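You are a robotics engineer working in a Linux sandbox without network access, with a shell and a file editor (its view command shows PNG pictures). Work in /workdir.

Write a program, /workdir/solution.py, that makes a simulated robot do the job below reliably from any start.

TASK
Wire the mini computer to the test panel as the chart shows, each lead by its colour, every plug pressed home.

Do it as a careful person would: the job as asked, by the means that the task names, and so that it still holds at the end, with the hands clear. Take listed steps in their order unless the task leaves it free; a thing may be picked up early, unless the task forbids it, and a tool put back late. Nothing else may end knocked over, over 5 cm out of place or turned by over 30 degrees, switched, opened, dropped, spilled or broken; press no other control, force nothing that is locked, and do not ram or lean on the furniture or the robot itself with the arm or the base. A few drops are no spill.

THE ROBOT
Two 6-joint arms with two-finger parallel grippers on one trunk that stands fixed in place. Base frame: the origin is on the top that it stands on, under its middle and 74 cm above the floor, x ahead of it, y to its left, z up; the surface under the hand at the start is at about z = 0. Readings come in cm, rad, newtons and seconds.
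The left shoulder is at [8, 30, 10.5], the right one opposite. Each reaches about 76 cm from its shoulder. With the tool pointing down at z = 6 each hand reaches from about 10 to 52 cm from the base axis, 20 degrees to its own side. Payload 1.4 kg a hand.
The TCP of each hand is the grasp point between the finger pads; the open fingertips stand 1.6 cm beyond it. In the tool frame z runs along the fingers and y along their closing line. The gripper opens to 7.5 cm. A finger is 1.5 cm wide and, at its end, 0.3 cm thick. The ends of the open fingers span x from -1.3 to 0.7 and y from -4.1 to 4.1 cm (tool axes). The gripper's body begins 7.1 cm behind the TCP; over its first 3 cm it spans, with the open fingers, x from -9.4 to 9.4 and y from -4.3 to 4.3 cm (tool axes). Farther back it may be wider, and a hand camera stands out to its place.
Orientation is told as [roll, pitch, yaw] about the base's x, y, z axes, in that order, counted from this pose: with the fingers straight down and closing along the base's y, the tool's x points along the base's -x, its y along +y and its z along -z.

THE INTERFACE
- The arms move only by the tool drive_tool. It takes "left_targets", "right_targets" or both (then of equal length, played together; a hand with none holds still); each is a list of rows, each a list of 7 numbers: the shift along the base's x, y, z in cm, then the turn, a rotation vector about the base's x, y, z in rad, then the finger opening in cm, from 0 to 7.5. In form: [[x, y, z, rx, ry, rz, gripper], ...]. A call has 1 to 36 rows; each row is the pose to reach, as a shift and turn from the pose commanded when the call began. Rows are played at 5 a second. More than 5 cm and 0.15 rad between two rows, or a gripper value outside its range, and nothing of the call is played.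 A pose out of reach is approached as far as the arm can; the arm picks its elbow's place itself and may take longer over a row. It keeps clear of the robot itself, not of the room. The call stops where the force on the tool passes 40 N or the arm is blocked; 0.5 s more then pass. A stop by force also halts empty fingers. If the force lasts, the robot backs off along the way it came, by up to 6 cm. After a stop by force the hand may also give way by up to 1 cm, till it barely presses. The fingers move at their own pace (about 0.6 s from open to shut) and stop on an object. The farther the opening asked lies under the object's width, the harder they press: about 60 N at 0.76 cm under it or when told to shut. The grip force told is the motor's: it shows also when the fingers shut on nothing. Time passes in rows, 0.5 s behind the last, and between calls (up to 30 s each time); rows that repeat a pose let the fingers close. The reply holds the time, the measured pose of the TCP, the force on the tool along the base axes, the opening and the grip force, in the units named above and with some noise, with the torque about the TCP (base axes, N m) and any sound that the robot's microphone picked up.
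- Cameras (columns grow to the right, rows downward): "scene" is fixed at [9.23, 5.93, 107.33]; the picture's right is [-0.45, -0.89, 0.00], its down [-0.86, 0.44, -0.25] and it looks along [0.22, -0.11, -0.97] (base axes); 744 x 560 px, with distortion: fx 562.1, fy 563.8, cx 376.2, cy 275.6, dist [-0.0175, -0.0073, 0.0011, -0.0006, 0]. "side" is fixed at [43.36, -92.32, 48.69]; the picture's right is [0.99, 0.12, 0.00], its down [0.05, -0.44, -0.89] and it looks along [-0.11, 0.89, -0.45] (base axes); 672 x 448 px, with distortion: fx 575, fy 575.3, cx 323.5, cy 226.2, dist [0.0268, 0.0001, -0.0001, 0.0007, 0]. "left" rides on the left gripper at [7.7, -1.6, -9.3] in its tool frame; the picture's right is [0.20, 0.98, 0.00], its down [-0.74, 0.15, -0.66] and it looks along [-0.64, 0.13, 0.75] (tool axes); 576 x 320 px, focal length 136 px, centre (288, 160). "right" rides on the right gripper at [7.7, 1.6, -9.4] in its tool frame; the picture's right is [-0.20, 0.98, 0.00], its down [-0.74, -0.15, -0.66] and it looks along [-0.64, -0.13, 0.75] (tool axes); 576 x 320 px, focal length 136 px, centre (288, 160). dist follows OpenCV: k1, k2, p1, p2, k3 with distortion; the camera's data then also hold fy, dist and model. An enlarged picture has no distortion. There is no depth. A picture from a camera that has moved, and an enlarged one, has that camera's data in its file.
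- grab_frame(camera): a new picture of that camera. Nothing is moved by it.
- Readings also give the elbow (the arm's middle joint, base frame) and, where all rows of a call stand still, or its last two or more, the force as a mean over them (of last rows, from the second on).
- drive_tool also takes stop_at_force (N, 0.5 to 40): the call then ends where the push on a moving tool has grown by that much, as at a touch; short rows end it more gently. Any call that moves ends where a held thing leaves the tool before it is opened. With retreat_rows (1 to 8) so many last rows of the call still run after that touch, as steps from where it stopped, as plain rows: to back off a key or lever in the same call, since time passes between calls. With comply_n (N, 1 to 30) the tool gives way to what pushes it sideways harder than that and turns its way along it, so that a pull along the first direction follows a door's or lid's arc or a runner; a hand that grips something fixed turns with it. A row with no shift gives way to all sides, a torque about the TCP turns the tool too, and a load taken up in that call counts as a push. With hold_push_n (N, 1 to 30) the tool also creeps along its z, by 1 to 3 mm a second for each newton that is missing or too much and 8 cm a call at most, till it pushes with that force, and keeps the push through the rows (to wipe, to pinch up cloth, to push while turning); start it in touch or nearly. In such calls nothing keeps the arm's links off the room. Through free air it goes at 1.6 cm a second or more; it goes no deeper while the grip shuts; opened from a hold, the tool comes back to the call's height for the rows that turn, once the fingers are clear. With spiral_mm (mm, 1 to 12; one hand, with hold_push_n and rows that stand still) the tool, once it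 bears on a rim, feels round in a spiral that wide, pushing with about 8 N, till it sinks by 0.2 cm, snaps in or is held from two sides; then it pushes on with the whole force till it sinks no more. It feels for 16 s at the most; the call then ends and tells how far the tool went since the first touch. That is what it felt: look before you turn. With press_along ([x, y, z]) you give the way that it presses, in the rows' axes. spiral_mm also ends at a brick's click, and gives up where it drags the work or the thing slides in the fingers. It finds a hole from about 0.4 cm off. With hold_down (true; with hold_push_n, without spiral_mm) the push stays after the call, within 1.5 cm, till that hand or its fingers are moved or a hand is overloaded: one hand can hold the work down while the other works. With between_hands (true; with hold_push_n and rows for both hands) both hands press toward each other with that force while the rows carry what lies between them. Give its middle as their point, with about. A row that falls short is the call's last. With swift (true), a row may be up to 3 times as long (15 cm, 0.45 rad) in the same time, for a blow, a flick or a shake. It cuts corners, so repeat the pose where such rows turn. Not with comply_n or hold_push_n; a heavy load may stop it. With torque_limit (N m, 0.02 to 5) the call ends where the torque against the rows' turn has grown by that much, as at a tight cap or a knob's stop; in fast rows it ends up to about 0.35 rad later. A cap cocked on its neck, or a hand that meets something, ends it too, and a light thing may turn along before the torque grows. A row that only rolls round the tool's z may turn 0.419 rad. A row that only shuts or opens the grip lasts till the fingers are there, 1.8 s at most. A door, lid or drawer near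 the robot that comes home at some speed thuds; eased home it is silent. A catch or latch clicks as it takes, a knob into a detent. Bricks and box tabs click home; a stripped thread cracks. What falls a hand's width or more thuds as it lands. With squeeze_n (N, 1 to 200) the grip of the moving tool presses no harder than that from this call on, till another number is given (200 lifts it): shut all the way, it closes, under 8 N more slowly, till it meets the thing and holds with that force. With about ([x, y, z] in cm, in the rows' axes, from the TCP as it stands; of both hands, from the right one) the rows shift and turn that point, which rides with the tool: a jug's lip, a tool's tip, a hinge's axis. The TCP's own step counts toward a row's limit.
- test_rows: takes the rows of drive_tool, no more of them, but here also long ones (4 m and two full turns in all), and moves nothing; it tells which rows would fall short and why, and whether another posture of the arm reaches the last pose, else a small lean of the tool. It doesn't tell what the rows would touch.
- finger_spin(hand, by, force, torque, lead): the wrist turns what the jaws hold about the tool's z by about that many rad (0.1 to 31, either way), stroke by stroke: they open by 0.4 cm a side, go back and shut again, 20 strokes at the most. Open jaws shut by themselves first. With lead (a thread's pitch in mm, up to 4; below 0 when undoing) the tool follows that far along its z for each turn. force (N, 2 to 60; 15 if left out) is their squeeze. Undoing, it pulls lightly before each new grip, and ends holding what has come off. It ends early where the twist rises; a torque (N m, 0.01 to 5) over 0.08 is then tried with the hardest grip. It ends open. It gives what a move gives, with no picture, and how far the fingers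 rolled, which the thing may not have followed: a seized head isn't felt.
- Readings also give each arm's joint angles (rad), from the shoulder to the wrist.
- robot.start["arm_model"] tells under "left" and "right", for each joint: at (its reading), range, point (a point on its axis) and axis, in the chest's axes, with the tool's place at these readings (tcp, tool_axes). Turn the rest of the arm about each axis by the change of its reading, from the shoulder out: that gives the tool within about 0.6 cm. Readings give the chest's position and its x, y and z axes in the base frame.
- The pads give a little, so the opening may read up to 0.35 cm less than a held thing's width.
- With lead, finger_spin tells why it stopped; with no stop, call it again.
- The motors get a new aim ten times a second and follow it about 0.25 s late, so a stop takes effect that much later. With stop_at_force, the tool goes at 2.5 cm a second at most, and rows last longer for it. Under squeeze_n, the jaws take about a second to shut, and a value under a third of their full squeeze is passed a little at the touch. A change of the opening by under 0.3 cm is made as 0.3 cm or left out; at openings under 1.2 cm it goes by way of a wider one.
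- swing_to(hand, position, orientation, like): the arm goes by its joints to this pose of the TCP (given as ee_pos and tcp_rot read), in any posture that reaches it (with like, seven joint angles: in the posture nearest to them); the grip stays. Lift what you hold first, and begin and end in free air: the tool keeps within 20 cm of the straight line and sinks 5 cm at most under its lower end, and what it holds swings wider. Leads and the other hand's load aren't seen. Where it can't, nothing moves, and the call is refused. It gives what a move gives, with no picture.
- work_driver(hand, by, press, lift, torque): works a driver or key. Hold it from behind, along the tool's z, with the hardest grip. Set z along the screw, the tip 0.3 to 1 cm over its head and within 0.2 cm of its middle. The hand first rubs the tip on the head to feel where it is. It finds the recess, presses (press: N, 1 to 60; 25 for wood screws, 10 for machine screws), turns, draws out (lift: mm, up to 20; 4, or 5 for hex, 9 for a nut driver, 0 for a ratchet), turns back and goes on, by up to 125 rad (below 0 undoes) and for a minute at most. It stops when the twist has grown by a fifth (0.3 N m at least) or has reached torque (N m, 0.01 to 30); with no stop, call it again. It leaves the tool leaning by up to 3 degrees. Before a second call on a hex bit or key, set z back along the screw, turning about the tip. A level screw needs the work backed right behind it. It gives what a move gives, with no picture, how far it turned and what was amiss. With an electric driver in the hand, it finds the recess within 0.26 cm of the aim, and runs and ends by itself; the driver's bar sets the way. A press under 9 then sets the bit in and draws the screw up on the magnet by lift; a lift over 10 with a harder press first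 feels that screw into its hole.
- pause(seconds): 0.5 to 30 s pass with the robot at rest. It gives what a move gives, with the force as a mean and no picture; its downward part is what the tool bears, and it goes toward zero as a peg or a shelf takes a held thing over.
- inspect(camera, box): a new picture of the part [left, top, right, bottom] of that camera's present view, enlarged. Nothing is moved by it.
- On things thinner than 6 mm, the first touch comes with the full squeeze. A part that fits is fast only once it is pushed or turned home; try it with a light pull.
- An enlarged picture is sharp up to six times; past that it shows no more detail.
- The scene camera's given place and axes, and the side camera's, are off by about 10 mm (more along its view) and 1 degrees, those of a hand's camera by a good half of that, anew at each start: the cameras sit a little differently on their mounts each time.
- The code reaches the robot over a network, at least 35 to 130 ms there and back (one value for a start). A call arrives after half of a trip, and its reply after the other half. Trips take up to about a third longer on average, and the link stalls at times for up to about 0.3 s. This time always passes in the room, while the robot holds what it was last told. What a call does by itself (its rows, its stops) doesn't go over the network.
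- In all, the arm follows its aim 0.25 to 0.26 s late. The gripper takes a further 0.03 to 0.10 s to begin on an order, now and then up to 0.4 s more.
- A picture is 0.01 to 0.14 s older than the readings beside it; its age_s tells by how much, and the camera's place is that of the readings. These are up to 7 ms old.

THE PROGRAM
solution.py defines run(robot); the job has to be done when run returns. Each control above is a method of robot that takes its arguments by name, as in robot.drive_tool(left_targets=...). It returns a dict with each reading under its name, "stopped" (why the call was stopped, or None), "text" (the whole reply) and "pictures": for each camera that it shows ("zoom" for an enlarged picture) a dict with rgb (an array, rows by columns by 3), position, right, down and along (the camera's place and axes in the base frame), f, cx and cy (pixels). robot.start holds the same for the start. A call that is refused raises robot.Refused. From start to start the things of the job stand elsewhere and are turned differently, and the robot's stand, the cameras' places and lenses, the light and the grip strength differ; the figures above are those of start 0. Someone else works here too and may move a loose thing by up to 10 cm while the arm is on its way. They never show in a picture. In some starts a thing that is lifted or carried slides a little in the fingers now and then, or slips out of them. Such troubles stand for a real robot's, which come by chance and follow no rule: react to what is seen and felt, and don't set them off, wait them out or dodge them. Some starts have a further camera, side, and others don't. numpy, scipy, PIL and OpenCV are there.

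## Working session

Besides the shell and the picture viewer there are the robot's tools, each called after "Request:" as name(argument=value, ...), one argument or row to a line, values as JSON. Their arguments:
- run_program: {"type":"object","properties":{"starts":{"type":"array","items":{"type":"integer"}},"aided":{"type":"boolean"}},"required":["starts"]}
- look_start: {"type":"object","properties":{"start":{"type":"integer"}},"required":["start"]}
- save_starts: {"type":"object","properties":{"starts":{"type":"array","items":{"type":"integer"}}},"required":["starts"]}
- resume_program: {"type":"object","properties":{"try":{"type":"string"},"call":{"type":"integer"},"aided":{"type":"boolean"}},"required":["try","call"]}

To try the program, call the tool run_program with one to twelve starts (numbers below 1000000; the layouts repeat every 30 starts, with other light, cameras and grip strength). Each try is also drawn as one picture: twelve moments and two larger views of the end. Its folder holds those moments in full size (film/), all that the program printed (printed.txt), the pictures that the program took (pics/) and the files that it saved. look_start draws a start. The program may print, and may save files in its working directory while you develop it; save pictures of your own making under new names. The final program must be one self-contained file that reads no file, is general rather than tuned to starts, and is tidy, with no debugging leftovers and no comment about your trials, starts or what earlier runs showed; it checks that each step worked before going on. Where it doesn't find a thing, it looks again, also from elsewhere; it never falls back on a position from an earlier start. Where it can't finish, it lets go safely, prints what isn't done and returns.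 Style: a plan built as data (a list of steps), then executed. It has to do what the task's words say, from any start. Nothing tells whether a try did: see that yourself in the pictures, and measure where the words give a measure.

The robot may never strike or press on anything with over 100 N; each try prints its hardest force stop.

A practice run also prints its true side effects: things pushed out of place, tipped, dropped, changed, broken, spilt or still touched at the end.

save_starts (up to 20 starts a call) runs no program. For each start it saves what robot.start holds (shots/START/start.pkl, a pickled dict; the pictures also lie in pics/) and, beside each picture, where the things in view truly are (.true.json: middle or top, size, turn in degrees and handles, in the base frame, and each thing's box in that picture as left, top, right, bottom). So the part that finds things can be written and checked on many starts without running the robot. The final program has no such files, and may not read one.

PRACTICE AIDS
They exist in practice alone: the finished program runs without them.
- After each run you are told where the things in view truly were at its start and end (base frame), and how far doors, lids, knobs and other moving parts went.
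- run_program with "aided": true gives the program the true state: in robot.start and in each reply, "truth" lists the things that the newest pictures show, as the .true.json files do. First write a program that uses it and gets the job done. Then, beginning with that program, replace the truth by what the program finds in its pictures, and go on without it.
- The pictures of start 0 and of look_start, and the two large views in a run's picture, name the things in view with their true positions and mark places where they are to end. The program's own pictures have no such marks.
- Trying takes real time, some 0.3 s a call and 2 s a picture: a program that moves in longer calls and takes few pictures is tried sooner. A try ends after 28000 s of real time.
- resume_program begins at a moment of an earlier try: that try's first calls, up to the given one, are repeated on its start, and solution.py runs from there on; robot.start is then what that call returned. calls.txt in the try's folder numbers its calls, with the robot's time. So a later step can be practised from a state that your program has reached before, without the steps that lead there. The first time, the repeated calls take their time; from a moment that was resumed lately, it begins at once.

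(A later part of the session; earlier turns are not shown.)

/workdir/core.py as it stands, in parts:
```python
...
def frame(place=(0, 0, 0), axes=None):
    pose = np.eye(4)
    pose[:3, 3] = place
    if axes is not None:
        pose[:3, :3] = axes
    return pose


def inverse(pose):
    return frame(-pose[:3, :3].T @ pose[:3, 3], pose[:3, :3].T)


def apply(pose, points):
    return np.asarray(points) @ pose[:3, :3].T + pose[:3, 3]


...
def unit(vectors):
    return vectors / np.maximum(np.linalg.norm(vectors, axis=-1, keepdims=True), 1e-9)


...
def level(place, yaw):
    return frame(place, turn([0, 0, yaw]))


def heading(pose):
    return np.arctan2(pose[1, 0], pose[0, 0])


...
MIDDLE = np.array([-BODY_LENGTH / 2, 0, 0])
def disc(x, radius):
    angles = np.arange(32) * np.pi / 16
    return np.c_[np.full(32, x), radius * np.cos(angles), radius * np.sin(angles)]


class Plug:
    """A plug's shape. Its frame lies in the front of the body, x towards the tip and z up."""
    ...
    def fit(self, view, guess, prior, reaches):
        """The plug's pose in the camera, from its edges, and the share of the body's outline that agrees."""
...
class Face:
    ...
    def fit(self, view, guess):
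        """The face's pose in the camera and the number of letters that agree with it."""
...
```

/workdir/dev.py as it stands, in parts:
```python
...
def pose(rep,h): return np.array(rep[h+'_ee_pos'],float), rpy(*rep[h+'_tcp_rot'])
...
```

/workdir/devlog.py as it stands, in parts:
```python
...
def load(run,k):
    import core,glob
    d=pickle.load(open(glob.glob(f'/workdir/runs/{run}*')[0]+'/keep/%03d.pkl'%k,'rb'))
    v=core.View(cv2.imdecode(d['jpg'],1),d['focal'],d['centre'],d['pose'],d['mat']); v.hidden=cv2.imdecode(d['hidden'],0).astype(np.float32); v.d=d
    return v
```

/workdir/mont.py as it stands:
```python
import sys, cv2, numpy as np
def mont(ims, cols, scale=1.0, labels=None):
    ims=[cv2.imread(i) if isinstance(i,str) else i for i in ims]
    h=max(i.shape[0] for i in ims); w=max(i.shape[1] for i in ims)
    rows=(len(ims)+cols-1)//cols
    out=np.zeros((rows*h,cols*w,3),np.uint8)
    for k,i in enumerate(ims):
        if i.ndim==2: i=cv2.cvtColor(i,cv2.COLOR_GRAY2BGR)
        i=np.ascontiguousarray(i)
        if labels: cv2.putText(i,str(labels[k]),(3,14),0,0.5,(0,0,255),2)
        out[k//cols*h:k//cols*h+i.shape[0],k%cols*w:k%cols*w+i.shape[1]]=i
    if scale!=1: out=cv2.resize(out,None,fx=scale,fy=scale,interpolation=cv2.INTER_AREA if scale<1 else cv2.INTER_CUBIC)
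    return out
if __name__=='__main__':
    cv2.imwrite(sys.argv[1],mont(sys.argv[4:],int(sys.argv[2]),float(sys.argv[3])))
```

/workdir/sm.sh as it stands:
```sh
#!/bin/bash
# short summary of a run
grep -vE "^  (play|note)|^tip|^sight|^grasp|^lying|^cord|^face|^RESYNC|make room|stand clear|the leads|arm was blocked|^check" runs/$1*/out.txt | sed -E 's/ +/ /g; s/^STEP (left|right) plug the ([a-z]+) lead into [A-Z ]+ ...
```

View /workdir/v/a.png

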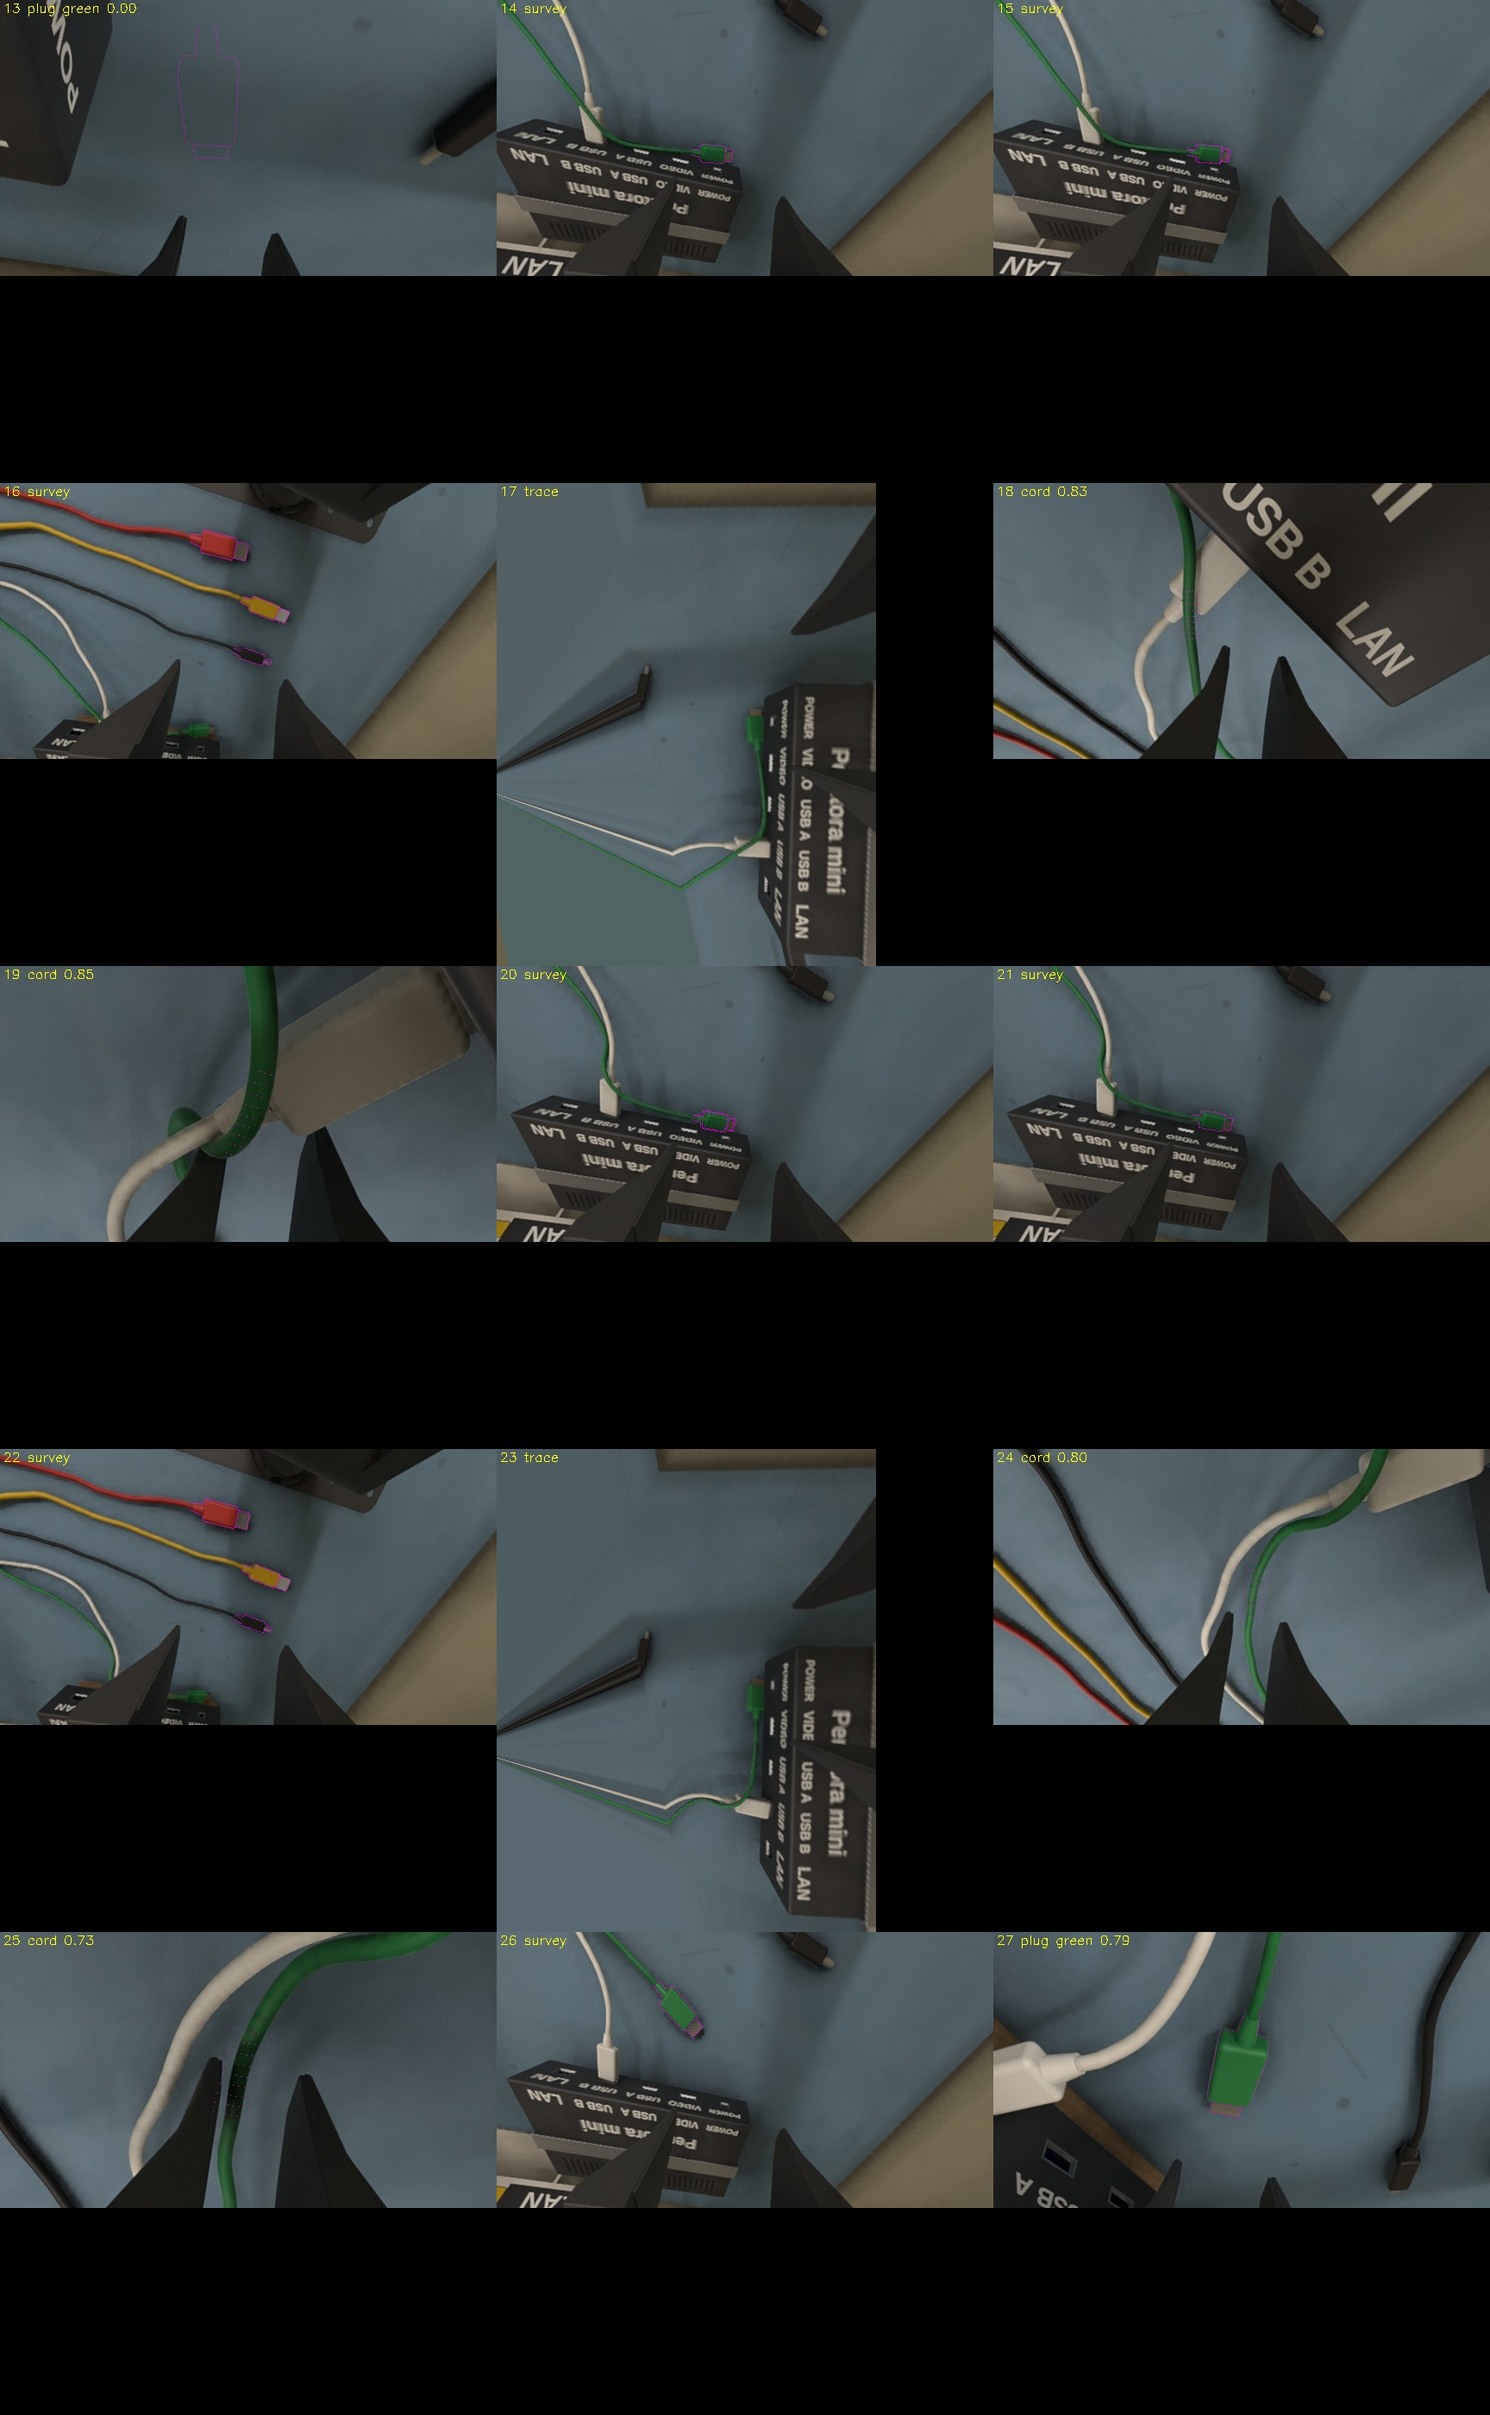

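```bash
cd /workdir; ./sm.sh 022_start18 130 | cut -c1-1300 | sed -E 's/ (black|green|red|white|yellow) 0.55 \([^)]*\) -?[0-9]+//g'; echo; ./sm.sh 022_start9 130 | cut -c1-1300 | sed -E 's/ (black|green|red|white|yellow) 0.55 \([^)]*\) -?[0-9]+//g'
```

```text
STEP left measure the fingers 0.0 | fingers 0.765 [ 91.96 115.21 130.5 ] | STEP left find the sockets 7.1 | STEP right measure the fingers 0.0 | fingers 0.851 [105.41 133.91 152.45] | STEP right find the sockets 23.6 | STEP left find the plugs 16.3 | survey 2 black 0.79 (24.1 40.7) 96 green 0.68 (38.8 39.6) 89 red 0.87 (12.3 29.9) 96 white 0.83 (29.1 26.1) 96 yellow 0.79 (21.9 3 | SHIFT green 0 2.551 | grip -0.07 [ 0.19 -0.1 -0.1 ] | bed [31.05 36.45 0.55] 91.673 4.121 | laid 1.88 | survey 1 black 0.79 (24.1 40.8) 96 green 0.81 (29.7 36.6) 83 yellow 0.55 (21.9 3 | 
left white 64.9 | grip -0.14 [-0.08 -0.09 -0.11] | held 0.527 [ 0.19 0.01 0.01 -0.45 -0.44 0.16] | DONE white snap | 
left green 107.8 | SETBACK the plug is not where it was | 
left green 113.1 | survey 1 black 0.79 (24.1 40.7) 96 green 0.81 (38.7 28.5) 51 | survey 2 black 0.79 (24.1 40.7) 96 green 0.81 (38.7 28.5) 51 red 0.88 (12.3 29.9) 96 yellow 0.78 (21.9 30.8) 89 | SHIFT green 1 5.091 | grip -0.32 [ 0.1 0.39 -0.01] | bed [30.3 28.62 0.55] 63.025 4.975 | laid 0.22 | survey 1 black 0.81 (24.0 40.7) 96 green 0.79 (30.9 28.5) 53 | grip -0.07 [-0.14 -0.16 -0.17] | held 0.821 [ 0.01 0.01 0.13 -0.15 0.11 0.61] | DONE green snap | 
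left black 192.8 | STOP stopped in row 5 (left hand): the force on the tool passed its limit at 40 N (the readings are from after the stop); the comm | grip -0.07 [ 0.09 0.28 -0.56] | held 0.698 [-0.13 0.03 0.24 0.03 -2.55 0.11] | DONE black snap | 
left yellow 231.2 | grip -0.11 [-0.11 -0.25 -0.03] | held 0.692 [ 0.15 -0.01 0.03 0.83 -1.01 0.04] | DONE yellow snap | 
left red 272.6 | survey 2 red 0.88 (12.3 29.8) 96 |  test left hand would fall short: row 6 (row 6: the arm would meet the robot's body; short by 0.9 cm and 0.07 rad; no clear postur | SHIFT red 6 11.655 | grip -0.36 [ 0.46 -0.01 -0.43] | bed [24.66 28.49 0.5 ] 77.349 6.415 | laid 0.18 | survey 2 red 0.83 (23.3 26.5) 89 | SETBACK the lead is out of reach there | 
left red 310.9 | survey 2 red 0.71 (23.3 26.5) 89 | SHIFT red 1 4.373 | grip -0.34 [ 0.01 -0.24 -0.33] | bed [25.8 24.62 0.5 ] 63.025 3.357 | laid 0.2 | survey 1 red 0.61 (25.7 24.6) 68 | grip -0.14 [ 0.09 -0.33 -0.03] | held 0.783 [ 0.11 0. -0.38 0.69 1.92 0.09] | DONE red snap | STEP right find the plugs 33.0 | survey 2 black 0.74 (27.3 -22.5) -90 green 0.68 (39.1 -26.8) -105 red 0.83 (15.4 -33.6) -90 white 0.72 (30.5 -37.6) -90 yellow 0.7 | SHIFT green 12 3.96 | grip -0.1 [ 0.37 -1.19 -6.82] | STOP stopped in row 4 (right hand): the force on the tool passed its limit at 40 N (the readings are from after the stop); the com | SETBACK stopped in row 4 (right hand): the force on the tool passed its limit at 40 N (the readings are from after the stop); the  | survey 1 black 0.75 (27.3 -22.4) -90 green 0.66 (39.0 -26.9) -105 white 0.76 (30.3 -37.6) -96 yellow 0.5 | survey 2 black 0.74 (27.3 -22.4) -90 green 0.66 (39.0 -26.9) -105 red 0.84 (15.4 -33.6) -90 white 0.78 (30.3 -37.6) -96 yellow 0.7 | SHIFT green 12 3.619 | STOP stopped in row 5 (right hand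): the force on the tool passed its limit at 43 N (the readings are from after the stop); the com | grip -0.54 [-0.01 -1.24 -7.84] | STOP stopped in row 11 (right hand): the force on the tool passed its limit a
right green 464.3 | SHIFT green 15 6.305 | grip -0.38 [-0.03 -0.22 -0.2 ] | bed [ 26.55 -32.45 0.55] -91.673 3.472 | laid 0.12 | survey 1 black 0.74 (27.2 -22.5) -90 green 0.80 (36.1 -21.3) -30 white 0.77 (30.3 -37.7) -96 yellow 0.59 | STOP stopped in row 5 (right hand): the force on the tool passed its limit at 40 N (the readings are from after the stop); the com | grip -0.05 [-0.05 0.45 0.04] | held 0.806 [-0.11 -0.02 -0.06 0.26 -0.46 -0.98] | DONE green snap | 
right black 544.1 | grip -0.07 [-0.15 -0.18 -0.43] | held 0.623 [-0.39 -0.03 0.15 0.12 0.89 0.64] | DONE black snap | 
right white 586.5 | grip -0.14 [ 0. 0.2 -0.04] | held 0.641 [ 0.07 -0. -0.06 -0.35 -0.9 -0.04] | DONE white snap | 
right red 626.8 | survey 2 red 0.84 (15.4 -33.5) -90 yellow 0.71 (21.7 -35.2) -105 | SHIFT red 8 6.402 |  test right hand would fall short: row 3 (row 3: the arm would meet the robot's body; short by 0.7 cm and 0.052 rad; no clear post | grip -0.54 [ 0.25 -0.11 -0.46] | grip -0.54 [ 0.27 -0.01 -0.35] | SETBACK the fingers did not close on the lead alone | 
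right red 653.9 | survey 2 red 0.83 (15.3 -33.5) -90 yellow 0.72 (21.7 -35.2) -105 | SHIFT red 11 6.659 |  test right hand would fall short: row 1, 3 (row 1: the arm would meet the robot's body; short by 0.3 cm and 0.0 rad; no clear pos | grip -0.36 [ 0.06 -0.16 -0.21] | bed [ 28.05 -32.45 0.5 ] -91.673 4.687 | laid 0.18 | survey 2 red 0.81 (21.1 -25.5) -135 yellow 0.72 (21.7 -35.2) -105 | SHIFT red 1 1.472 | grip -0.34 [-0.28 0.05 -0.04] | bed [ 28.05 -30.45 0.5 ] -91.673 4.24 | laid 0.2 | survey 1 red 0.82 (28.8 -30.5) -90 | grip -0.12 [0.2 0.11 0.14] | held 0.845 [ 0.09 -0.02 -0.01 -0.19 -0.74 -0.18] | DONE red snap | 
right yellow 750.7 | grip -0.11 [ 0.03 0.13 -0.09] | held 0.733 [-0.02 -0.01 0.01 -0.21 -0.93 -0.08] | DONE yellow snap | STEP right check the plugs 796.5 | STEP left check the plugs 382.6 | 

STEP left measure the fingers 0.0 | fingers 0.764 [ 78.96 106.81 122.54] | STEP left find the sockets 7.3 | STEP right measure the fingers 0.0 | fingers 0.729 [ 94.06 120.47 136.63] | STEP right find the sockets 25.2 | STEP left find the plugs 16.7 | survey 2 black 0.81 (25.9 36.4) 89 green 0.77 (35.2 21.3) 83 red 0.88 (10.2 21.4) 98 white 0.69 (37.6 33.3) 89 yellow 0.76 (21.4 2 | SHIFT white 0 10.36 | grip -0.1 [-0.02 0.01 0.07] | bed [31.05 32.45 0.5 ] 91.673 4.513 | laid 1.5 | survey 1 black 0.79 (25.9 36.5) 89 green 0.68 (35.1 21.4) 83 white 0.80 (30.2 33.4) 89 yellow 0.55 (21.4 2 | 
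left white 65.1 | grip -0.13 [-0.01 0.1 -0.07] | held 0.554 [ 0.13 0.01 -0.02 0.39 -0.6 0.51] | DONE white snap | 
left green 108.9 | grip -0.06 [ 0.12 -0.04 -0.12] | held 0.922 [ 0.2 0.02 -0.01 0.81 -0.46 0.77] | DONE green snap | 
left black 149.2 | grip -0.07 [-0.26 -0.17 -0.18] | held 0.511 [-0.46 0.01 0.35 -0.06 -1.67 1.01] | SETBACK the plug sits askew in the fingers | bed [25.48 22.84 0.57] 48.701 3.639 | laid 1.08 | 
left black 178.9 | survey 1 black 0.56 (26.0 21.4) 23 | grip -0.04 [-0.03 0.04 0.17] | held 0.816 [-0.06 0.02 0.14 0.3 -2.33 0.87] | held 0.674 [-0.2 -0.02 0.08 0.5 -0.52 -0.56] | SETBACK the plug sits askew in the fingers | bed [28.22 23.12 0.57] 34.377 8.515 | laid 1.11 | 
left black 226.7 | survey 1 black 0.65 (28.6 22.6) 23 | grip -0.04 [ 0.24 0.06 -0.09] | held 0.838 [ 0.03 0.03 0.17 0.43 -0.47 0.73] | held 0.784 [-0.1 -0.01 0.04 0.33 0.19 -0.1 ] | DONE black snap | 
left yellow 287.8 | grip -0.1 [-0.1 0.1 0.05] | held 0.701 [ 0.04 -0. -0.05 0.79 0.17 0.46] | held 0.678 [ 0.03 -0.01 -0.01 0.45 -0.08 -0.29] | DONE yellow snap | 
left red 351.3 | survey 2 red 0.81 (10.2 21.5) 98 |  test left hand would fall short: row 3, 5 (row 3: the arm would meet the robot's body; short by 1.4 cm and 0.035 rad; no clear po | SHIFT red 2 7.34 | grip -0.3 [ 0.06 -0.2 -0.4 ] | bed [20.98 18.84 0.5 ] 48.701 8.509 | laid 0.21 | survey 2 red 0.84 (21.7 17.6) 45 | grip -0.1 [ 0.05 -0.29 -0.21] | held 0.781 [ 0.12 0.02 -0.22 1.66 -0.25 0.55] | DONE red snap | STEP right find the plugs 34.4 | survey 2 black 0.79 (26.3 -29.9) -90 green 0.78 (29.9 -39.4) -83 red 0.87 (17.7 -40.1) -83 white 0.77 (38.6 -31.5) -96 yellow 0.83 | SHIFT white 0 2.608 | SETBACK the lead is out of reach there | survey 1 black 0.77 (26.2 -29.8) -90 green 0.79 (30.1 -39.9) -90 white 0.67 (38.5 -31.4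) -96 yellow 0.83 | survey 2 black 0.77 (26.3 -29.8) -90 green 0.79 (30.2 -39.9) -83 red 0.86 (17.8 -40.2) -83 white 0.65 (38.6 -31.3) -96 yellow 0.84 | SHIFT white 10 3.965 | grip -0.33 [ 0. 0.04 -0.25] | bed [ 22.8 -22.62 0.5 ] -63.025 3.318 | laid 0.21 | survey 2 black 0.78 (26.3 -29.9) -90 green 0.79 (29.9 -38.8) -81 red 0.87 (17.7 -39.3) -83 white 0.81 (25.3 -16.4) 6 yellow 0.82 ( | 
right white 484.9 | grip -0.1 [-0.05 0. 0.11] | held 0.851 [ 0.1 -0.01 0. 0.27 -0.37 -0.44] | DONE white snap | 
right black 525.3 | grip -0.07 [0.05 0.07 0.11] | held 0.674 [ 0.19 0.01 -0.11 -0.74 -2.74 -1.23] | DONE black snap | 
right green 577.1 | grip -0.03 [-0.05 0.17 0.01] | held 0.934 [-0.14 -0.03 0.02 -0.01 -0.59 -1.71] | DONE green snap | 
right red 623.1 | survey 2 red 0.87 (17.7 -39.2) -83 yellow 0.83 (24.6 -43.8) -90 | SHIFT red 0 2.336 | grip -0.1 [ 0.05 0.26 -0.11] | bed [ 27.66 -34.49 0.5 ] -77.349 3.807 | laid 1.5 | survey 1 red 0.84 (29.2 -36.0) -68 yellow 0.81 (24.8 -43.8) -83 | grip -0.13 [-0.24 0.24 -0.13] | held 0.926 [-0.07 -0.02 0.04 0.03 0.16 -0.09] | DONE red snap | 
right yellow 701.0 | grip -0.1 [-0.03 0.18 -0.05] | held 0.908 [-0.09 -0.03 0.01 -0.35 -0.63 -1.2 ] | DONE yellow snap | STEP right check the plugs 742.7 | STEP left check the plugs 423.1 | 
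```

```bash
cd /workdir; awk '/^STEP right find the plugs/{f=1} /^STEP right plug the black/{f=0} f' runs/022_start18/out.txt | sed -E 's/ +/ /g; s/wall.*//' | cut -c1-150 | head -75; python3 - <<'E'
import json,glob
for f in sorted(glob.glob('/workdir/shots/0/pics/*.true.json')+glob.glob('/workdir/shots/0/*.true.json')):
    d=json.load(open(f)); d=d if isinstance(d,list) else d.get('things',d)
    print(f,[ (t['name'],t.get('middle') or t.get('top'),t.get('size')) for t in d if 'plug' not in t['name'] and 'lead' not in t['name']])
E
```

```text
STEP right find the plugs 33.0 
 play right 4 t 384.1 at [ 32.79 -30.97 13.19] err [-0.21 -0.19 0.19 -0.23 -0.57 -0.12] F [-3.9, -1.2, -2.1] gap 7.48 
 note 55 survey keep 55
 play right 5 t 387.6 at [ 20.58 -30.77 12.36] err [ 0.58 0.01 0.36 -0.12 -1.08 -0.27] F [2.2, 0.4, 1.6] gap 7.48 
 note 56 survey keep 56
survey 2 black 0.74 (27.3 -22.5) -90 green 0.68 (39.1 -26.8) -105 red 0.83 (15.4 -33.6) -90 white 0.72 (30.5 -37.6) -90 yellow 0.73 (21.6 -35.3) -105
STEP right make room at the red plug 387.6 
STEP right make room at the yellow plug 387.6 
STEP right make room at the black plug 387.6 
STEP right make room at the white plug 387.6 
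STEP right make room at the green plug 387.6 
 note 57 trace keep 56
SHIFT green 12 3.96
 play right 21 t 395.1 at [ 39.57 -12.45 9.34] err [ 0.04 -0.43 3.24 0.97 -1.75 -1.26] F [-1.0, 0.8, 14.0] gap 1.8 
 note 58 cord 0.63 keep 57
cord 0.629 [ 38.64 -12.17 0. ] -67.758
grasp [0. 0. 3.14]
 play right 13 t 398.7 at [ 39.42 -12.41 9.04] err [ 0.68 0. 5.54 1.31 -6.67 0.02] F [-8.4, 0.1, 21.7] gap 1.8 
 play right 12 t 401.8 at [ 39.4 -12.43 8.68] err [ 0.93 0.12 6.44 1.66 -7.44 0.05] F [-8.6, -0.6, 25.3] gap 1.8 
 play right 11 t 404.7 at [ 39.41 -12.43 8.68] err [ 0.9 0.19 6.44 1.69 -7.24 -0.03] F [-7.9, -1.5, 26.8] gap 1.78 
 note 59 cord 0.79 keep 58
cord 0.789 [ 38.4 -12.27 0. ] -63.747
 play right 13 t 408.1 at [ 39.28 -12.56 8.33] err [ 1.03 0.23 8.22 1.2 -8.91 -0.03] F [-13.3, -1.1, 33.3] gap 1.78 
 play right 4 t 414.4 at [ 39.75 -12.31 8.42] err [ 1.5 0.48 8.31 1.95 -9.92 -0.67] F [-12.3, 1.4, 35.0] gap 0.44 
grip -0.1 [ 0.37 -1.19 -6.82]
 play right 9 t 415.6 at [ 39.79 -12.31 9.47] err [ 7.79 0.38 -0.63 2.02 -8.5 -0.73] F [0.2, 0.6, 3.7] gap 0.0 
STOP stopped in row 4 (right hand): the force on the tool passed its limit at 40 N (the readings are from after the stop); the commanded pose is now t
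SETBACK stopped in row 4 (right hand): the force on the tool passed its limit at 40 N (the readings are from after the stop); the commanded pose is no
 play right 4 t 417.3 at [ 39.89 -12.25 9.44] err [ 0.1 0.06 -0.03 0.15 -0.31 0.01] F [-0.1, 0.5, 1.1] gap 1.3 
STEP right make room at the green plug 417.3 
 play right 19 t 421.7 at [ 33.54 -30.88 12.03] err [ 0.54 -0.1 -0.97 -0.63 0.11 0.57] F [3.4, 0.9, 0.5] gap 7.5 
 note 60 survey keep 59
survey 1 black 0.75 (27.3 -22.4) -90 green 0.66 (39.0 -26.9) -105 red 0.55 (15.4 -33.6) -90 white 0.76 (30.3 -37.6) -96 yellow 0.55 (21.6 -35.3) -105
 play right 2 t 424.4 at [ 33.52 -30.87 12.03] err [ 0.52 -0.09 -0.97 -0.57 0.11 0.4 ] F [4.7, 0.9, 0.7] gap 7.5 
 note 61 survey keep 60
 play right 5 t 427.8 at [ 20.45 -30.81 11.5 ] err [ 0.45 -0.03 -0.5 -0.17 -0.4 -0.26] F [2.0, 0.5, 0.5] gap 7.5 
 note 62 survey keep 61
survey 2 black 0.74 (27.3 -22.4) -90 green 0.66 (39.0 -26.9) -105 red 0.84 (15.4 -33.6) -90 white 0.78 (30.3 -37.6) -96 yellow 0.74 (21.7 -35.2) -105
 note 63 trace keep 61
SHIFT green 12 3.619
 play right 21 t 435.3 at [ 39.39 -12.43 9.29] err [-0.34 -0.31 3.19 -0.09 -2.32 -1.12] F [-1.4, 1.4, 18.2] gap 1.78 
 note 64 cord 0.69 keep 62
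cord 0.688 [ 38.74 -12.32 0. ] -67.758
grasp [0. 0. 3.14]
 play right 15 t 439.2 at [ 39.16 -12.53 8.47] err [ 0.53 0.28 6.23 0.44 -7.37 -0. ] F [-10.1, 0.3, 28.6] gap 1.76 
 play right 11 t 442.1 at [ 39.23 -12.52 8.57] err [ 0.4 0.56 6.33 1.42 -7.03 0.05] F [-11.1, -0.7, 29.3] gap 1.76 
 play right 11 t 445.0 at [ 39.25 -12.5 8.58] err [ 0.42 0.58 6.34 1.14 -6.96 0.07] F [-11.5, 0.1, 29.3] gap 1.76 
 note 65 cord 0.79 keep 63
cord 0.785 [ 38.46 -12.44 0. ] -67.758
 play right 13 t 446.7 at [ 39.24 -12.51 9.29] err [ 0.76 0.72 9.18 1.06 -9.15 0.13] F [-3.7, -2.6, 2.9] gap 1.8 
STOP stopped in row 5 (right hand): the force on the tool passed its limit at 43 N (the readings are from after the stop); the commanded pose is now t
 play right 4 t 448.4 at [ 39.7 -12.2 9.44] err [ 0.46 0.31 0.15 0.43 -1.05 0.2 ] F [-2.1, -1.0, 0.9] gap 0.0 
grip -0.54 [-0.01 -1.24 -7.84]
 play right 4 t 450.4 at [ 39.33 -12.38 9.33] err [ 0.09 0.13 0.04 -0.14 -0.12 0.12] F [-3.3, -1.9, 1.7] gap 1.8 
 play right 20 t 453.2 at [ 39.43 -12.38 9.32] err [ 0.97 0.86 9.66 -0.35 -8.55 0.2 ] F [1.5, 1.4, 7.1] gap 1.78 
STOP stopped in row 11 (right hand): the force on the tool passed its limit at 44 N (the readings are from after the stop); the commanded pose is now 
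 play right 4 t 454.9 at [ 39.78 -12.12 9.44] err [ 0.35 0.26 0.12 0.6 -1.17 0.06] F [1.1, 2.0, 5.4] gap 0.0 
grip -0.54 [-0.05 -1.34 -7.84]
 play right 4 t 456.5 at [ 39.2 -12.42 9.36] err [-0.23 -0.04 0.04 -0.11 0.26 -0.13] F [-0.3, 1.3, 5.7] gap 1.78 
SETBACK the fingers did not close on the lead alone
STEP right plug in the leads 456.5 
 play right 18 t 460.8 at [ 33.38 -30.9 11.66] err [ 0.38 -0.12 -1.34 0.18 -0.8 1.08] F [4.6, -0.1, 0.8] gap 7.5 
 note 66 survey keep 64
 play right 5 t 464.3 at [ 20.17 -30.72 10.88] err [ 0.17 0.06 -1.12 0.57 -0.97 0.09] F [1.9, 0.7, 1.5] gap 7.5 
 note 67 survey keep 65
survey 2 black 0.76 (27.3 -22.4) -90 green 0.66 (39.0 -26.9) -105 red 0.84 (15.4 -33.6) -90 white 0.76 (30.3 -37.6) -96 yellow 0.74 (21.7 -35.2) -105
STEP right plug the green lead into SCREEN 464.3 
 note 68 trace keep 65
SHIFT green 15 6.305
 play right 21 t 472.2 at [38. -9.48 5.68] err [-0.28 0.04 -0.42 0.73 0.89 -0.62] F [-0.2, -0.6, 1.1] gap 1.86 
 note 69 cord 0.79 keep 66
cord 0.795 [37.17 -9.89 0. ] -59.163
grasp [0. 0. 3.14]
 play right 15 t 476.2 at [ 37.28 -10.35 1.78] err [-0.05 0.27 -0.46 0.65 0.1 0.36] F [-1.3, 1.0, 3.2] gap 1.84 
 play right 12 t 479.3 at [ 37.09 -10.58 2.11] err [-0.25 -0.13 -1.33 -0.09 1.43 0.15] F [-0.2, 0.3, -0.5] gap 1.86 
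/workdir/shots/0/pics/000_left.true.json [('spacer', None, [1.2, 1.2, 1.8])]
/workdir/shots/0/pics/000_right.true.json [('spacer', None, [1.2, 1.2, 1.8])]
/workdir/shots/0/pics/000_scene.true.json [('spacer', None, [1.2, 1.2, 1.8])]
/workdir/shots/0/pics/000_side.true.json [('spacer', None, [1.2, 1.2, 1.8])]
```

```bash
cd /workdir; ls runs/022_start18/film; python3 mont.py v/a.png 2 1.2 runs/022_start18/film/06_* start0/pics/000_side.png
```

```text
00_0s.png
01_33s.png
02_58s.png
03_97s.png
04_147s.png
05_186s.png
06_264s.png
07_331s.png
08_464s.png
09_640s.png
10_712s.png
11_811s.png
```

View /workdir/v/a.png

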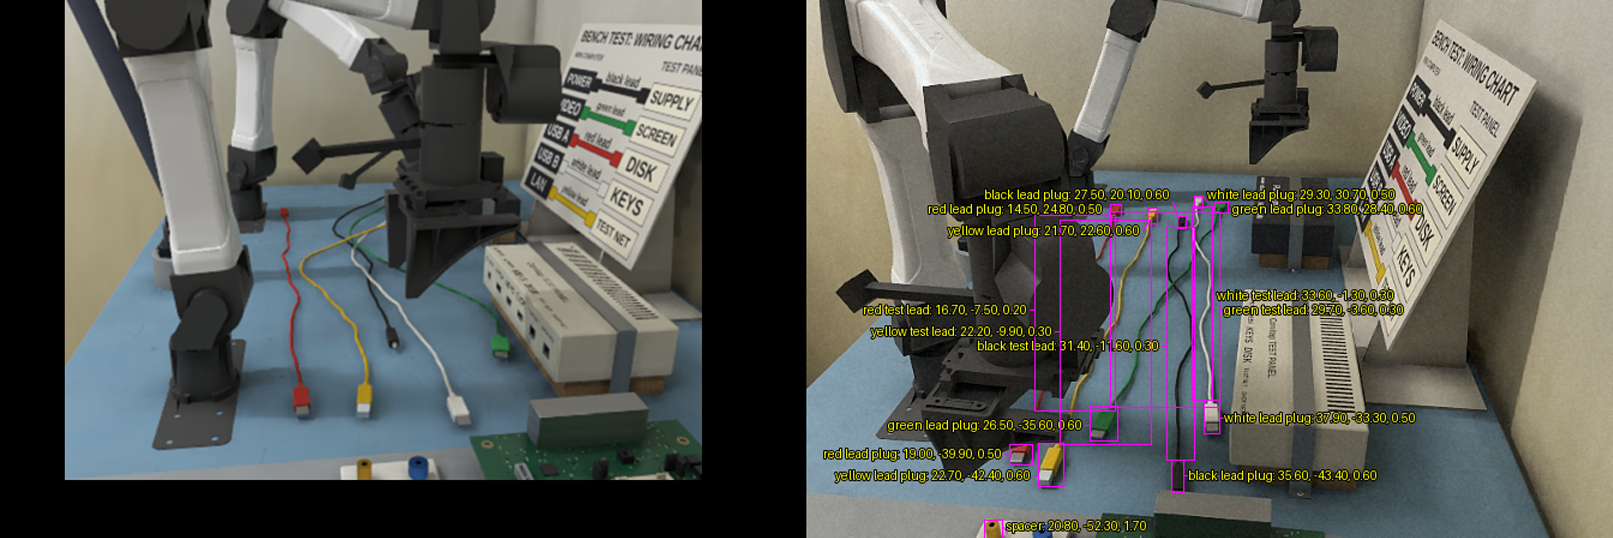

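```bash
cd /workdir; awk '/^STEP right plug the red lead into DISK 626/{f=1} /^STEP right plug the red lead into DISK 653/{f=0} f' runs/022_start18/out.txt | sed -E 's/ +/ /g; s/wall.*//' | cut -c1-150 | tail -22; awk '/^STEP right plug the black lead into SUPPLY 878/{f=1} /^STEP right plug the black lead into SUPPLY 905/{f=0} f' runs/022_start4/out.txt | sed -E 's/ +/ /g; s/wall.*//' | cut -c1-150 | tail -22
```

```text
 note 88 survey keep 85
survey 2 red 0.84 (15.4 -33.5) -90 yellow 0.71 (21.7 -35.2) -105
 note 89 trace keep 85
SHIFT red 8 6.402
 play right 16 t 635.7 at [ 15.86 -21.37 6.84] err [ 0.34 0.02 0.64 1.63 -0.36 -1.32] F [0.4, 0.0, 1.8] gap 1.86 
 note 90 cord 0.65 keep 86
cord 0.647 [ 14.5 -21.76 0. ] -94.584
 test right hand would fall short: row 3 (row 3: the arm would meet the robot's body; short by 0.7 cm and 0.052 rad; no clear posture reaches the 
grasp [ 0.2 0.45 -3.05]
 play right 14 t 639.6 at [ 15.31 -21.59 3.81] err [ 0.39 -0.18 0.09 0.76 -0.22 -0.59] F [-0.4, 0.3, 0.7] gap 1.86 
 note 91 cord 0.93 keep 87
cord 0.933 [ 14.4 -21.75 0. ] -94.584
 play right 13 t 643.1 at [ 14.94 -21.28 2.13] err [ 0.56 -0.03 0.68 0.81 -0.48 -0.24] F [-1.4, 1.7, 4.5] gap 1.86 
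 play right 4 t 644.7 at [ 14.94 -21.36 2.22] err [ 0.56 -0.11 0.77 0.41 -0.38 -0.23] F [0.3, 1.5, 4.6] gap 0.0 
grip -0.54 [ 0.25 -0.11 -0.46]
 play right 4 t 646.3 at [ 15.04 -21.27 2.1 ] err [ 0.66 -0.02 0.65 0.69 -0.68 -0.25] F [-0.8, 1.5, 4.9] gap 1.8 
 play right 11 t 649.2 at [ 15.01 -21.25 2.07] err [ 0.64 0. 1.07 0.3 -0.79 -0.09] F [0.1, 4.2, 8.5] gap 1.78 
 play right 4 t 650.8 at [ 14.82 -21.42 2.15] err [ 0.45 -0.17 1.15 -0.11 -0.29 -0.22] F [-0.3, 2.5, 6.7] gap 0.0 
grip -0.54 [ 0.27 -0.01 -0.35]
 play right 4 t 652.5 at [ 14.84 -21.42 2.1 ] err [ 0.47 -0.17 1.1 -0.05 -0.39 -0.4 ] F [-0.7, 2.5, 7.1] gap 1.78 
SETBACK the fingers did not close on the lead alone
 play right 4 t 653.9 at [ 16.45 -21.48 9.9 ] err [ 0.27 -0.16 -0.37 0.77 -0.09 -0.76] F [-1.5, 0.3, -2.1] gap 1.8 
STEP right plug the black lead into SUPPLY 878.5 
 note 134 trace keep 132
 test right hand would fall short: row 5 (row 5: the arm would meet the robot's body; short by 0.7 cm and 0.07 rad; no clear posture reaches the l
SHIFT black 7 1.177
 play right 15 t 885.4 at [ 14.14 -17.93 6.74] err [-0.21 -0.06 0.54 0.62 -0.54 -1.02] F [0.1, -0.5, 1.0] gap 1.82 
 note 135 cord 0.73 keep 133
cord 0.731 [ 14.41 -18.35 0. ] -100.989
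 test right hand would fall short: row 3 (row 3: the arm would meet the robot's body; short by 0.7 cm and 0.052 rad; no clear posture reaches the 
grasp [0. 0.46 3.14]
 play right 13 t 889.1 at [ 14.49 -18.06 3.65] err [-0. -0.15 0.05 0.11 -0.6 -0.12] F [0.1, 0.1, 0.2] gap 1.82 
 note 136 cord 0.92 keep 134
cord 0.925 [ 14.39 -18.34 0. ] -100.989
 play right 13 t 892.5 at [ 14.54 -18.04 2.29] err [ 0.07 -0.24 0.88 -0.16 -0.47 0.03] F [0.1, 2.2, 6.2] gap 1.82 
 play right 4 t 894.5 at [ 14.4 -18.1 2.35] err [-0.07 -0.3 0.94 -0.32 -0.08 -0.04] F [-1.6, 0.4, 4.4] gap 0.0 
grip -0.54 [ 0.48 0.03 -0.49]
 play right 4 t 897.0 at [ 14.38 -18.12 2.39] err [-0.09 -0.32 0.98 -0.32 -0.08 -0.04] F [-0.6, 0.0, 0.6] gap 1.82 
 play right 11 t 899.9 at [ 14.37 -18.12 2.28] err [-0.1 -0.32 1.33 -0.44 -0.42 0.08] F [0.1, 3.9, 9.0] gap 1.78 
 play right 4 t 901.5 at [ 14.67 -18.23 2.27] err [ 0.2 -0.43 1.32 -0.92 -1.11 0.53] F [0.3, 2.0, 7.1] gap 0.0 
grip -0.54 [ 0.51 -0.26 -0.38]
 play right 4 t 904.0 at [ 14.67 -18.27 2.38] err [ 0.2 -0.47 1.43 -1.01 -1.29 0.75] F [-0.1, 0.5, -0.7] gap 1.82 
SETBACK the fingers did not close on the lead alone
 play right 4 t 905.4 at [ 14.76 -17.8 10.12] err [ 0.23 0.01 -0.38 -0.07 -0.91 0.34] F [0.7, 0.1, -0.6] gap 1.82 
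```

```bash
cd /workdir; python3 mont.py v/a.png 2 1 runs/022_start18/notes/09[01].jpg runs/022_start4/notes/13[56].jpg; grep -hE "^grasp|^grip" runs/02[012]*/out.txt | paste -sd' ' | sed -E 's/ +/ /g; s/grasp/\ngrasp/g' | awk '{g=$0; sub(/.*\] grip /,"",g); if ($0 ~ /grip -0.[2-5]/) print}'
```

```text
grasp [0. 0.46 3.14] grip -0.32 [ 0.27 -0.07 -0.48] 
grasp [0. 0.23 3.14] grip -0.32 [ 0.1 0.39 -0.01] 
grasp [0. 0.46 3.14] grip -0.36 [ 0.46 -0.01 -0.43] 
grasp [0. 0. 3.14] grip -0.34 [ 0.01 -0.24 -0.33] 
grasp [0. 0. 3.14] grip -0.54 [-0.01 -1.24 -7.84] grip -0.54 [-0.05 -1.34 -7.84] 
grasp [0. 0. 3.14] grip -0.38 [-0.03 -0.22 -0.2 ] 
grasp [ 0.2 0.45 -3.05] grip -0.54 [ 0.25 -0.11 -0.46] grip -0.54 [ 0.27 -0.01 -0.35] 
grasp [0. 0.46 3.14] grip -0.36 [ 0.06 -0.16 -0.21] 
grasp [0. 0. 3.14] grip -0.34 [-0.28 0.05 -0.04] 
grasp [0. 0. 3.14] grip -0.54 [ 0.23 0.14 -0.27] grip -0.54 [ 0.29 -0.04 -0.23] 
grasp [0. 0. 3.14] grip -0.37 [ 0.44 0.26 -0.23] 
grasp [0. 0.46 3.14] grip -0.34 [-0.02 -0.02 0.1 ] 
grasp [0. 0.46 3.14] grip -0.54 [ 0.48 0.03 -0.49] grip -0.54 [ 0.51 -0.26 -0.38] 
grasp [0. 0.46 3.14] grip -0.31 [-0.01 0.14 -0.29] 
grasp [0. 0.46 3.14] grip -0.34 [ 0.19 0.07 -0.22] 
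grasp [0. 0. 3.14] grip -0.41 [-0.21 0.05 -0.05] 
grasp [0. 0.23 3.14] grip -0.3 [ 0.06 -0.2 -0.4 ] 
grasp [0. 0. 3.14] grip -0.33 [ 0. 0.04 -0.25] 
```

View /workdir/v/a.png

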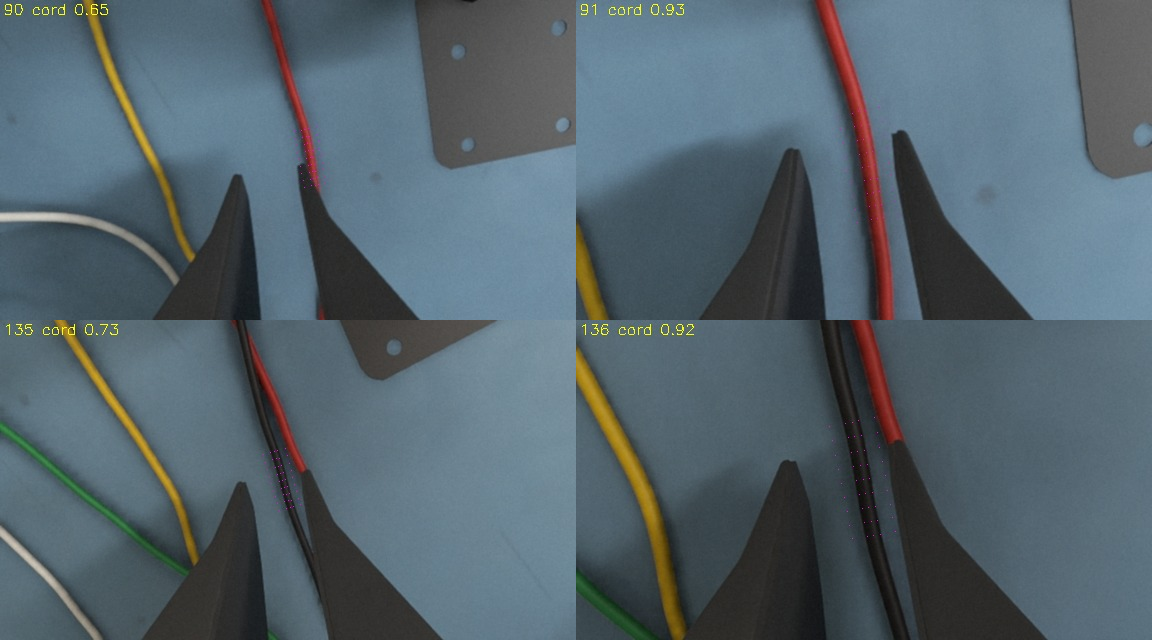

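```bash
cd /workdir; cat > t12.py <<'E'
import pickle,sys,re,glob,numpy as np,cv2,core,devlog
from core import *
from multiprocessing import Pool
np.set_printoptions(precision=3,suppress=True)
def model(r,w,h,R1,R2,bl,L=3.1):
    P=Plug('black',w,h,(.92,.55,.55),True)
    signs=np.array([[i,j,k] for i in (-1,1) for j in (-1,1) for k in (-1,1)],float)
    corner=unit(np.array([c for c in np.ndindex(5,5,5) if max(c)==4 and sum(c)%2==0],float))
    body=((np.array([L,w,h])/2+r*(corner-1))*signs[:,None]).reshape(-1,3)
    P.parts[0]=body-[L/2,0,0]; P.parts[2]=np.r_[disc(-L,R1),disc(-L-bl,R2)]
    return P
data=[(devlog.load(d['run'],d['keep']),d) for d in pickle.load(open('lying.pkl','rb')) if d['colour']=='black']
def score(x):
    P=model(*x); out=[]
    for v,d in data:
        g=inverse(v.pose)@d['pose']; m=apply(d['pose'],MIDDLE); m=m+(m-v.pose[:3,3])*(m[2]-.65)/(v.pose[2,3]-m[2])
        g=inverse(v.pose)@level(m,heading(d['pose']))@frame(-MIDDLE)
        p,s=P.fit(v,g,[1,1,.05,.01,.01,.1],(6,4,3,2)); out.append((s,apply(v.pose@p,MIDDLE)[2],d['n']))
    out=np.array(out); return [(out[out[:,2]==n,0].mean().round(3),out[out[:,2]==n,1].mean().round(2),out[out[:,2]==n,1].std().round(2)) for n in (0,1)]
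xs=[(.25,1.15,1.15,.42,.27,1.1),(.18,1.15,1.15,.42,.27,1.1),(.12,1.15,1.15,.42,.27,1.1),(.18,1.15,1.15,.47,.27,1.1),(.18,1.15,1.15,.47,.32,1.1),(.18,1.15,1.15,.42,.32,1.1),(.18,1.15,1.2,.45,.3,1.1),(.18,1.1,1.1,.45,.3,1.1)]
with Pool(4) as p:
    for x,s in zip(xs,p.map(score,xs)): print(x,np.array(s).ravel())
E
nproc; time python3 t12.py
```

```text
2
(0.25, 1.15, 1.15, 0.42, 0.27, 1.1) [0.73  0.63  0.09  0.513 0.68  0.15 ]
(0.18, 1.15, 1.15, 0.42, 0.27, 1.1) [0.766 0.57  0.09  0.587 0.61  0.12 ]
(0.12, 1.15, 1.15, 0.42, 0.27, 1.1) [0.731 0.52  0.07  0.579 0.51  0.11 ]
(0.18, 1.15, 1.15, 0.47, 0.27, 1.1) [0.704 0.56  0.08  0.56  0.62  0.12 ]
(0.18, 1.15, 1.15, 0.47, 0.32, 1.1) [0.676 0.54  0.07  0.51  0.59  0.11 ]
(0.18, 1.15, 1.15, 0.42, 0.32, 1.1) [0.665 0.55  0.07  0.535 0.6   0.1  ]
(0.18, 1.15, 1.2, 0.45, 0.3, 1.1) [0.672 0.53  0.07  0.526 0.56  0.11 ]
(0.18, 1.1, 1.1, 0.45, 0.3, 1.1) [0.691 0.65  0.09  0.476 0.67  0.13 ]
real	0m6.591s
user	0m10.591s
sys	0m1.477s
```

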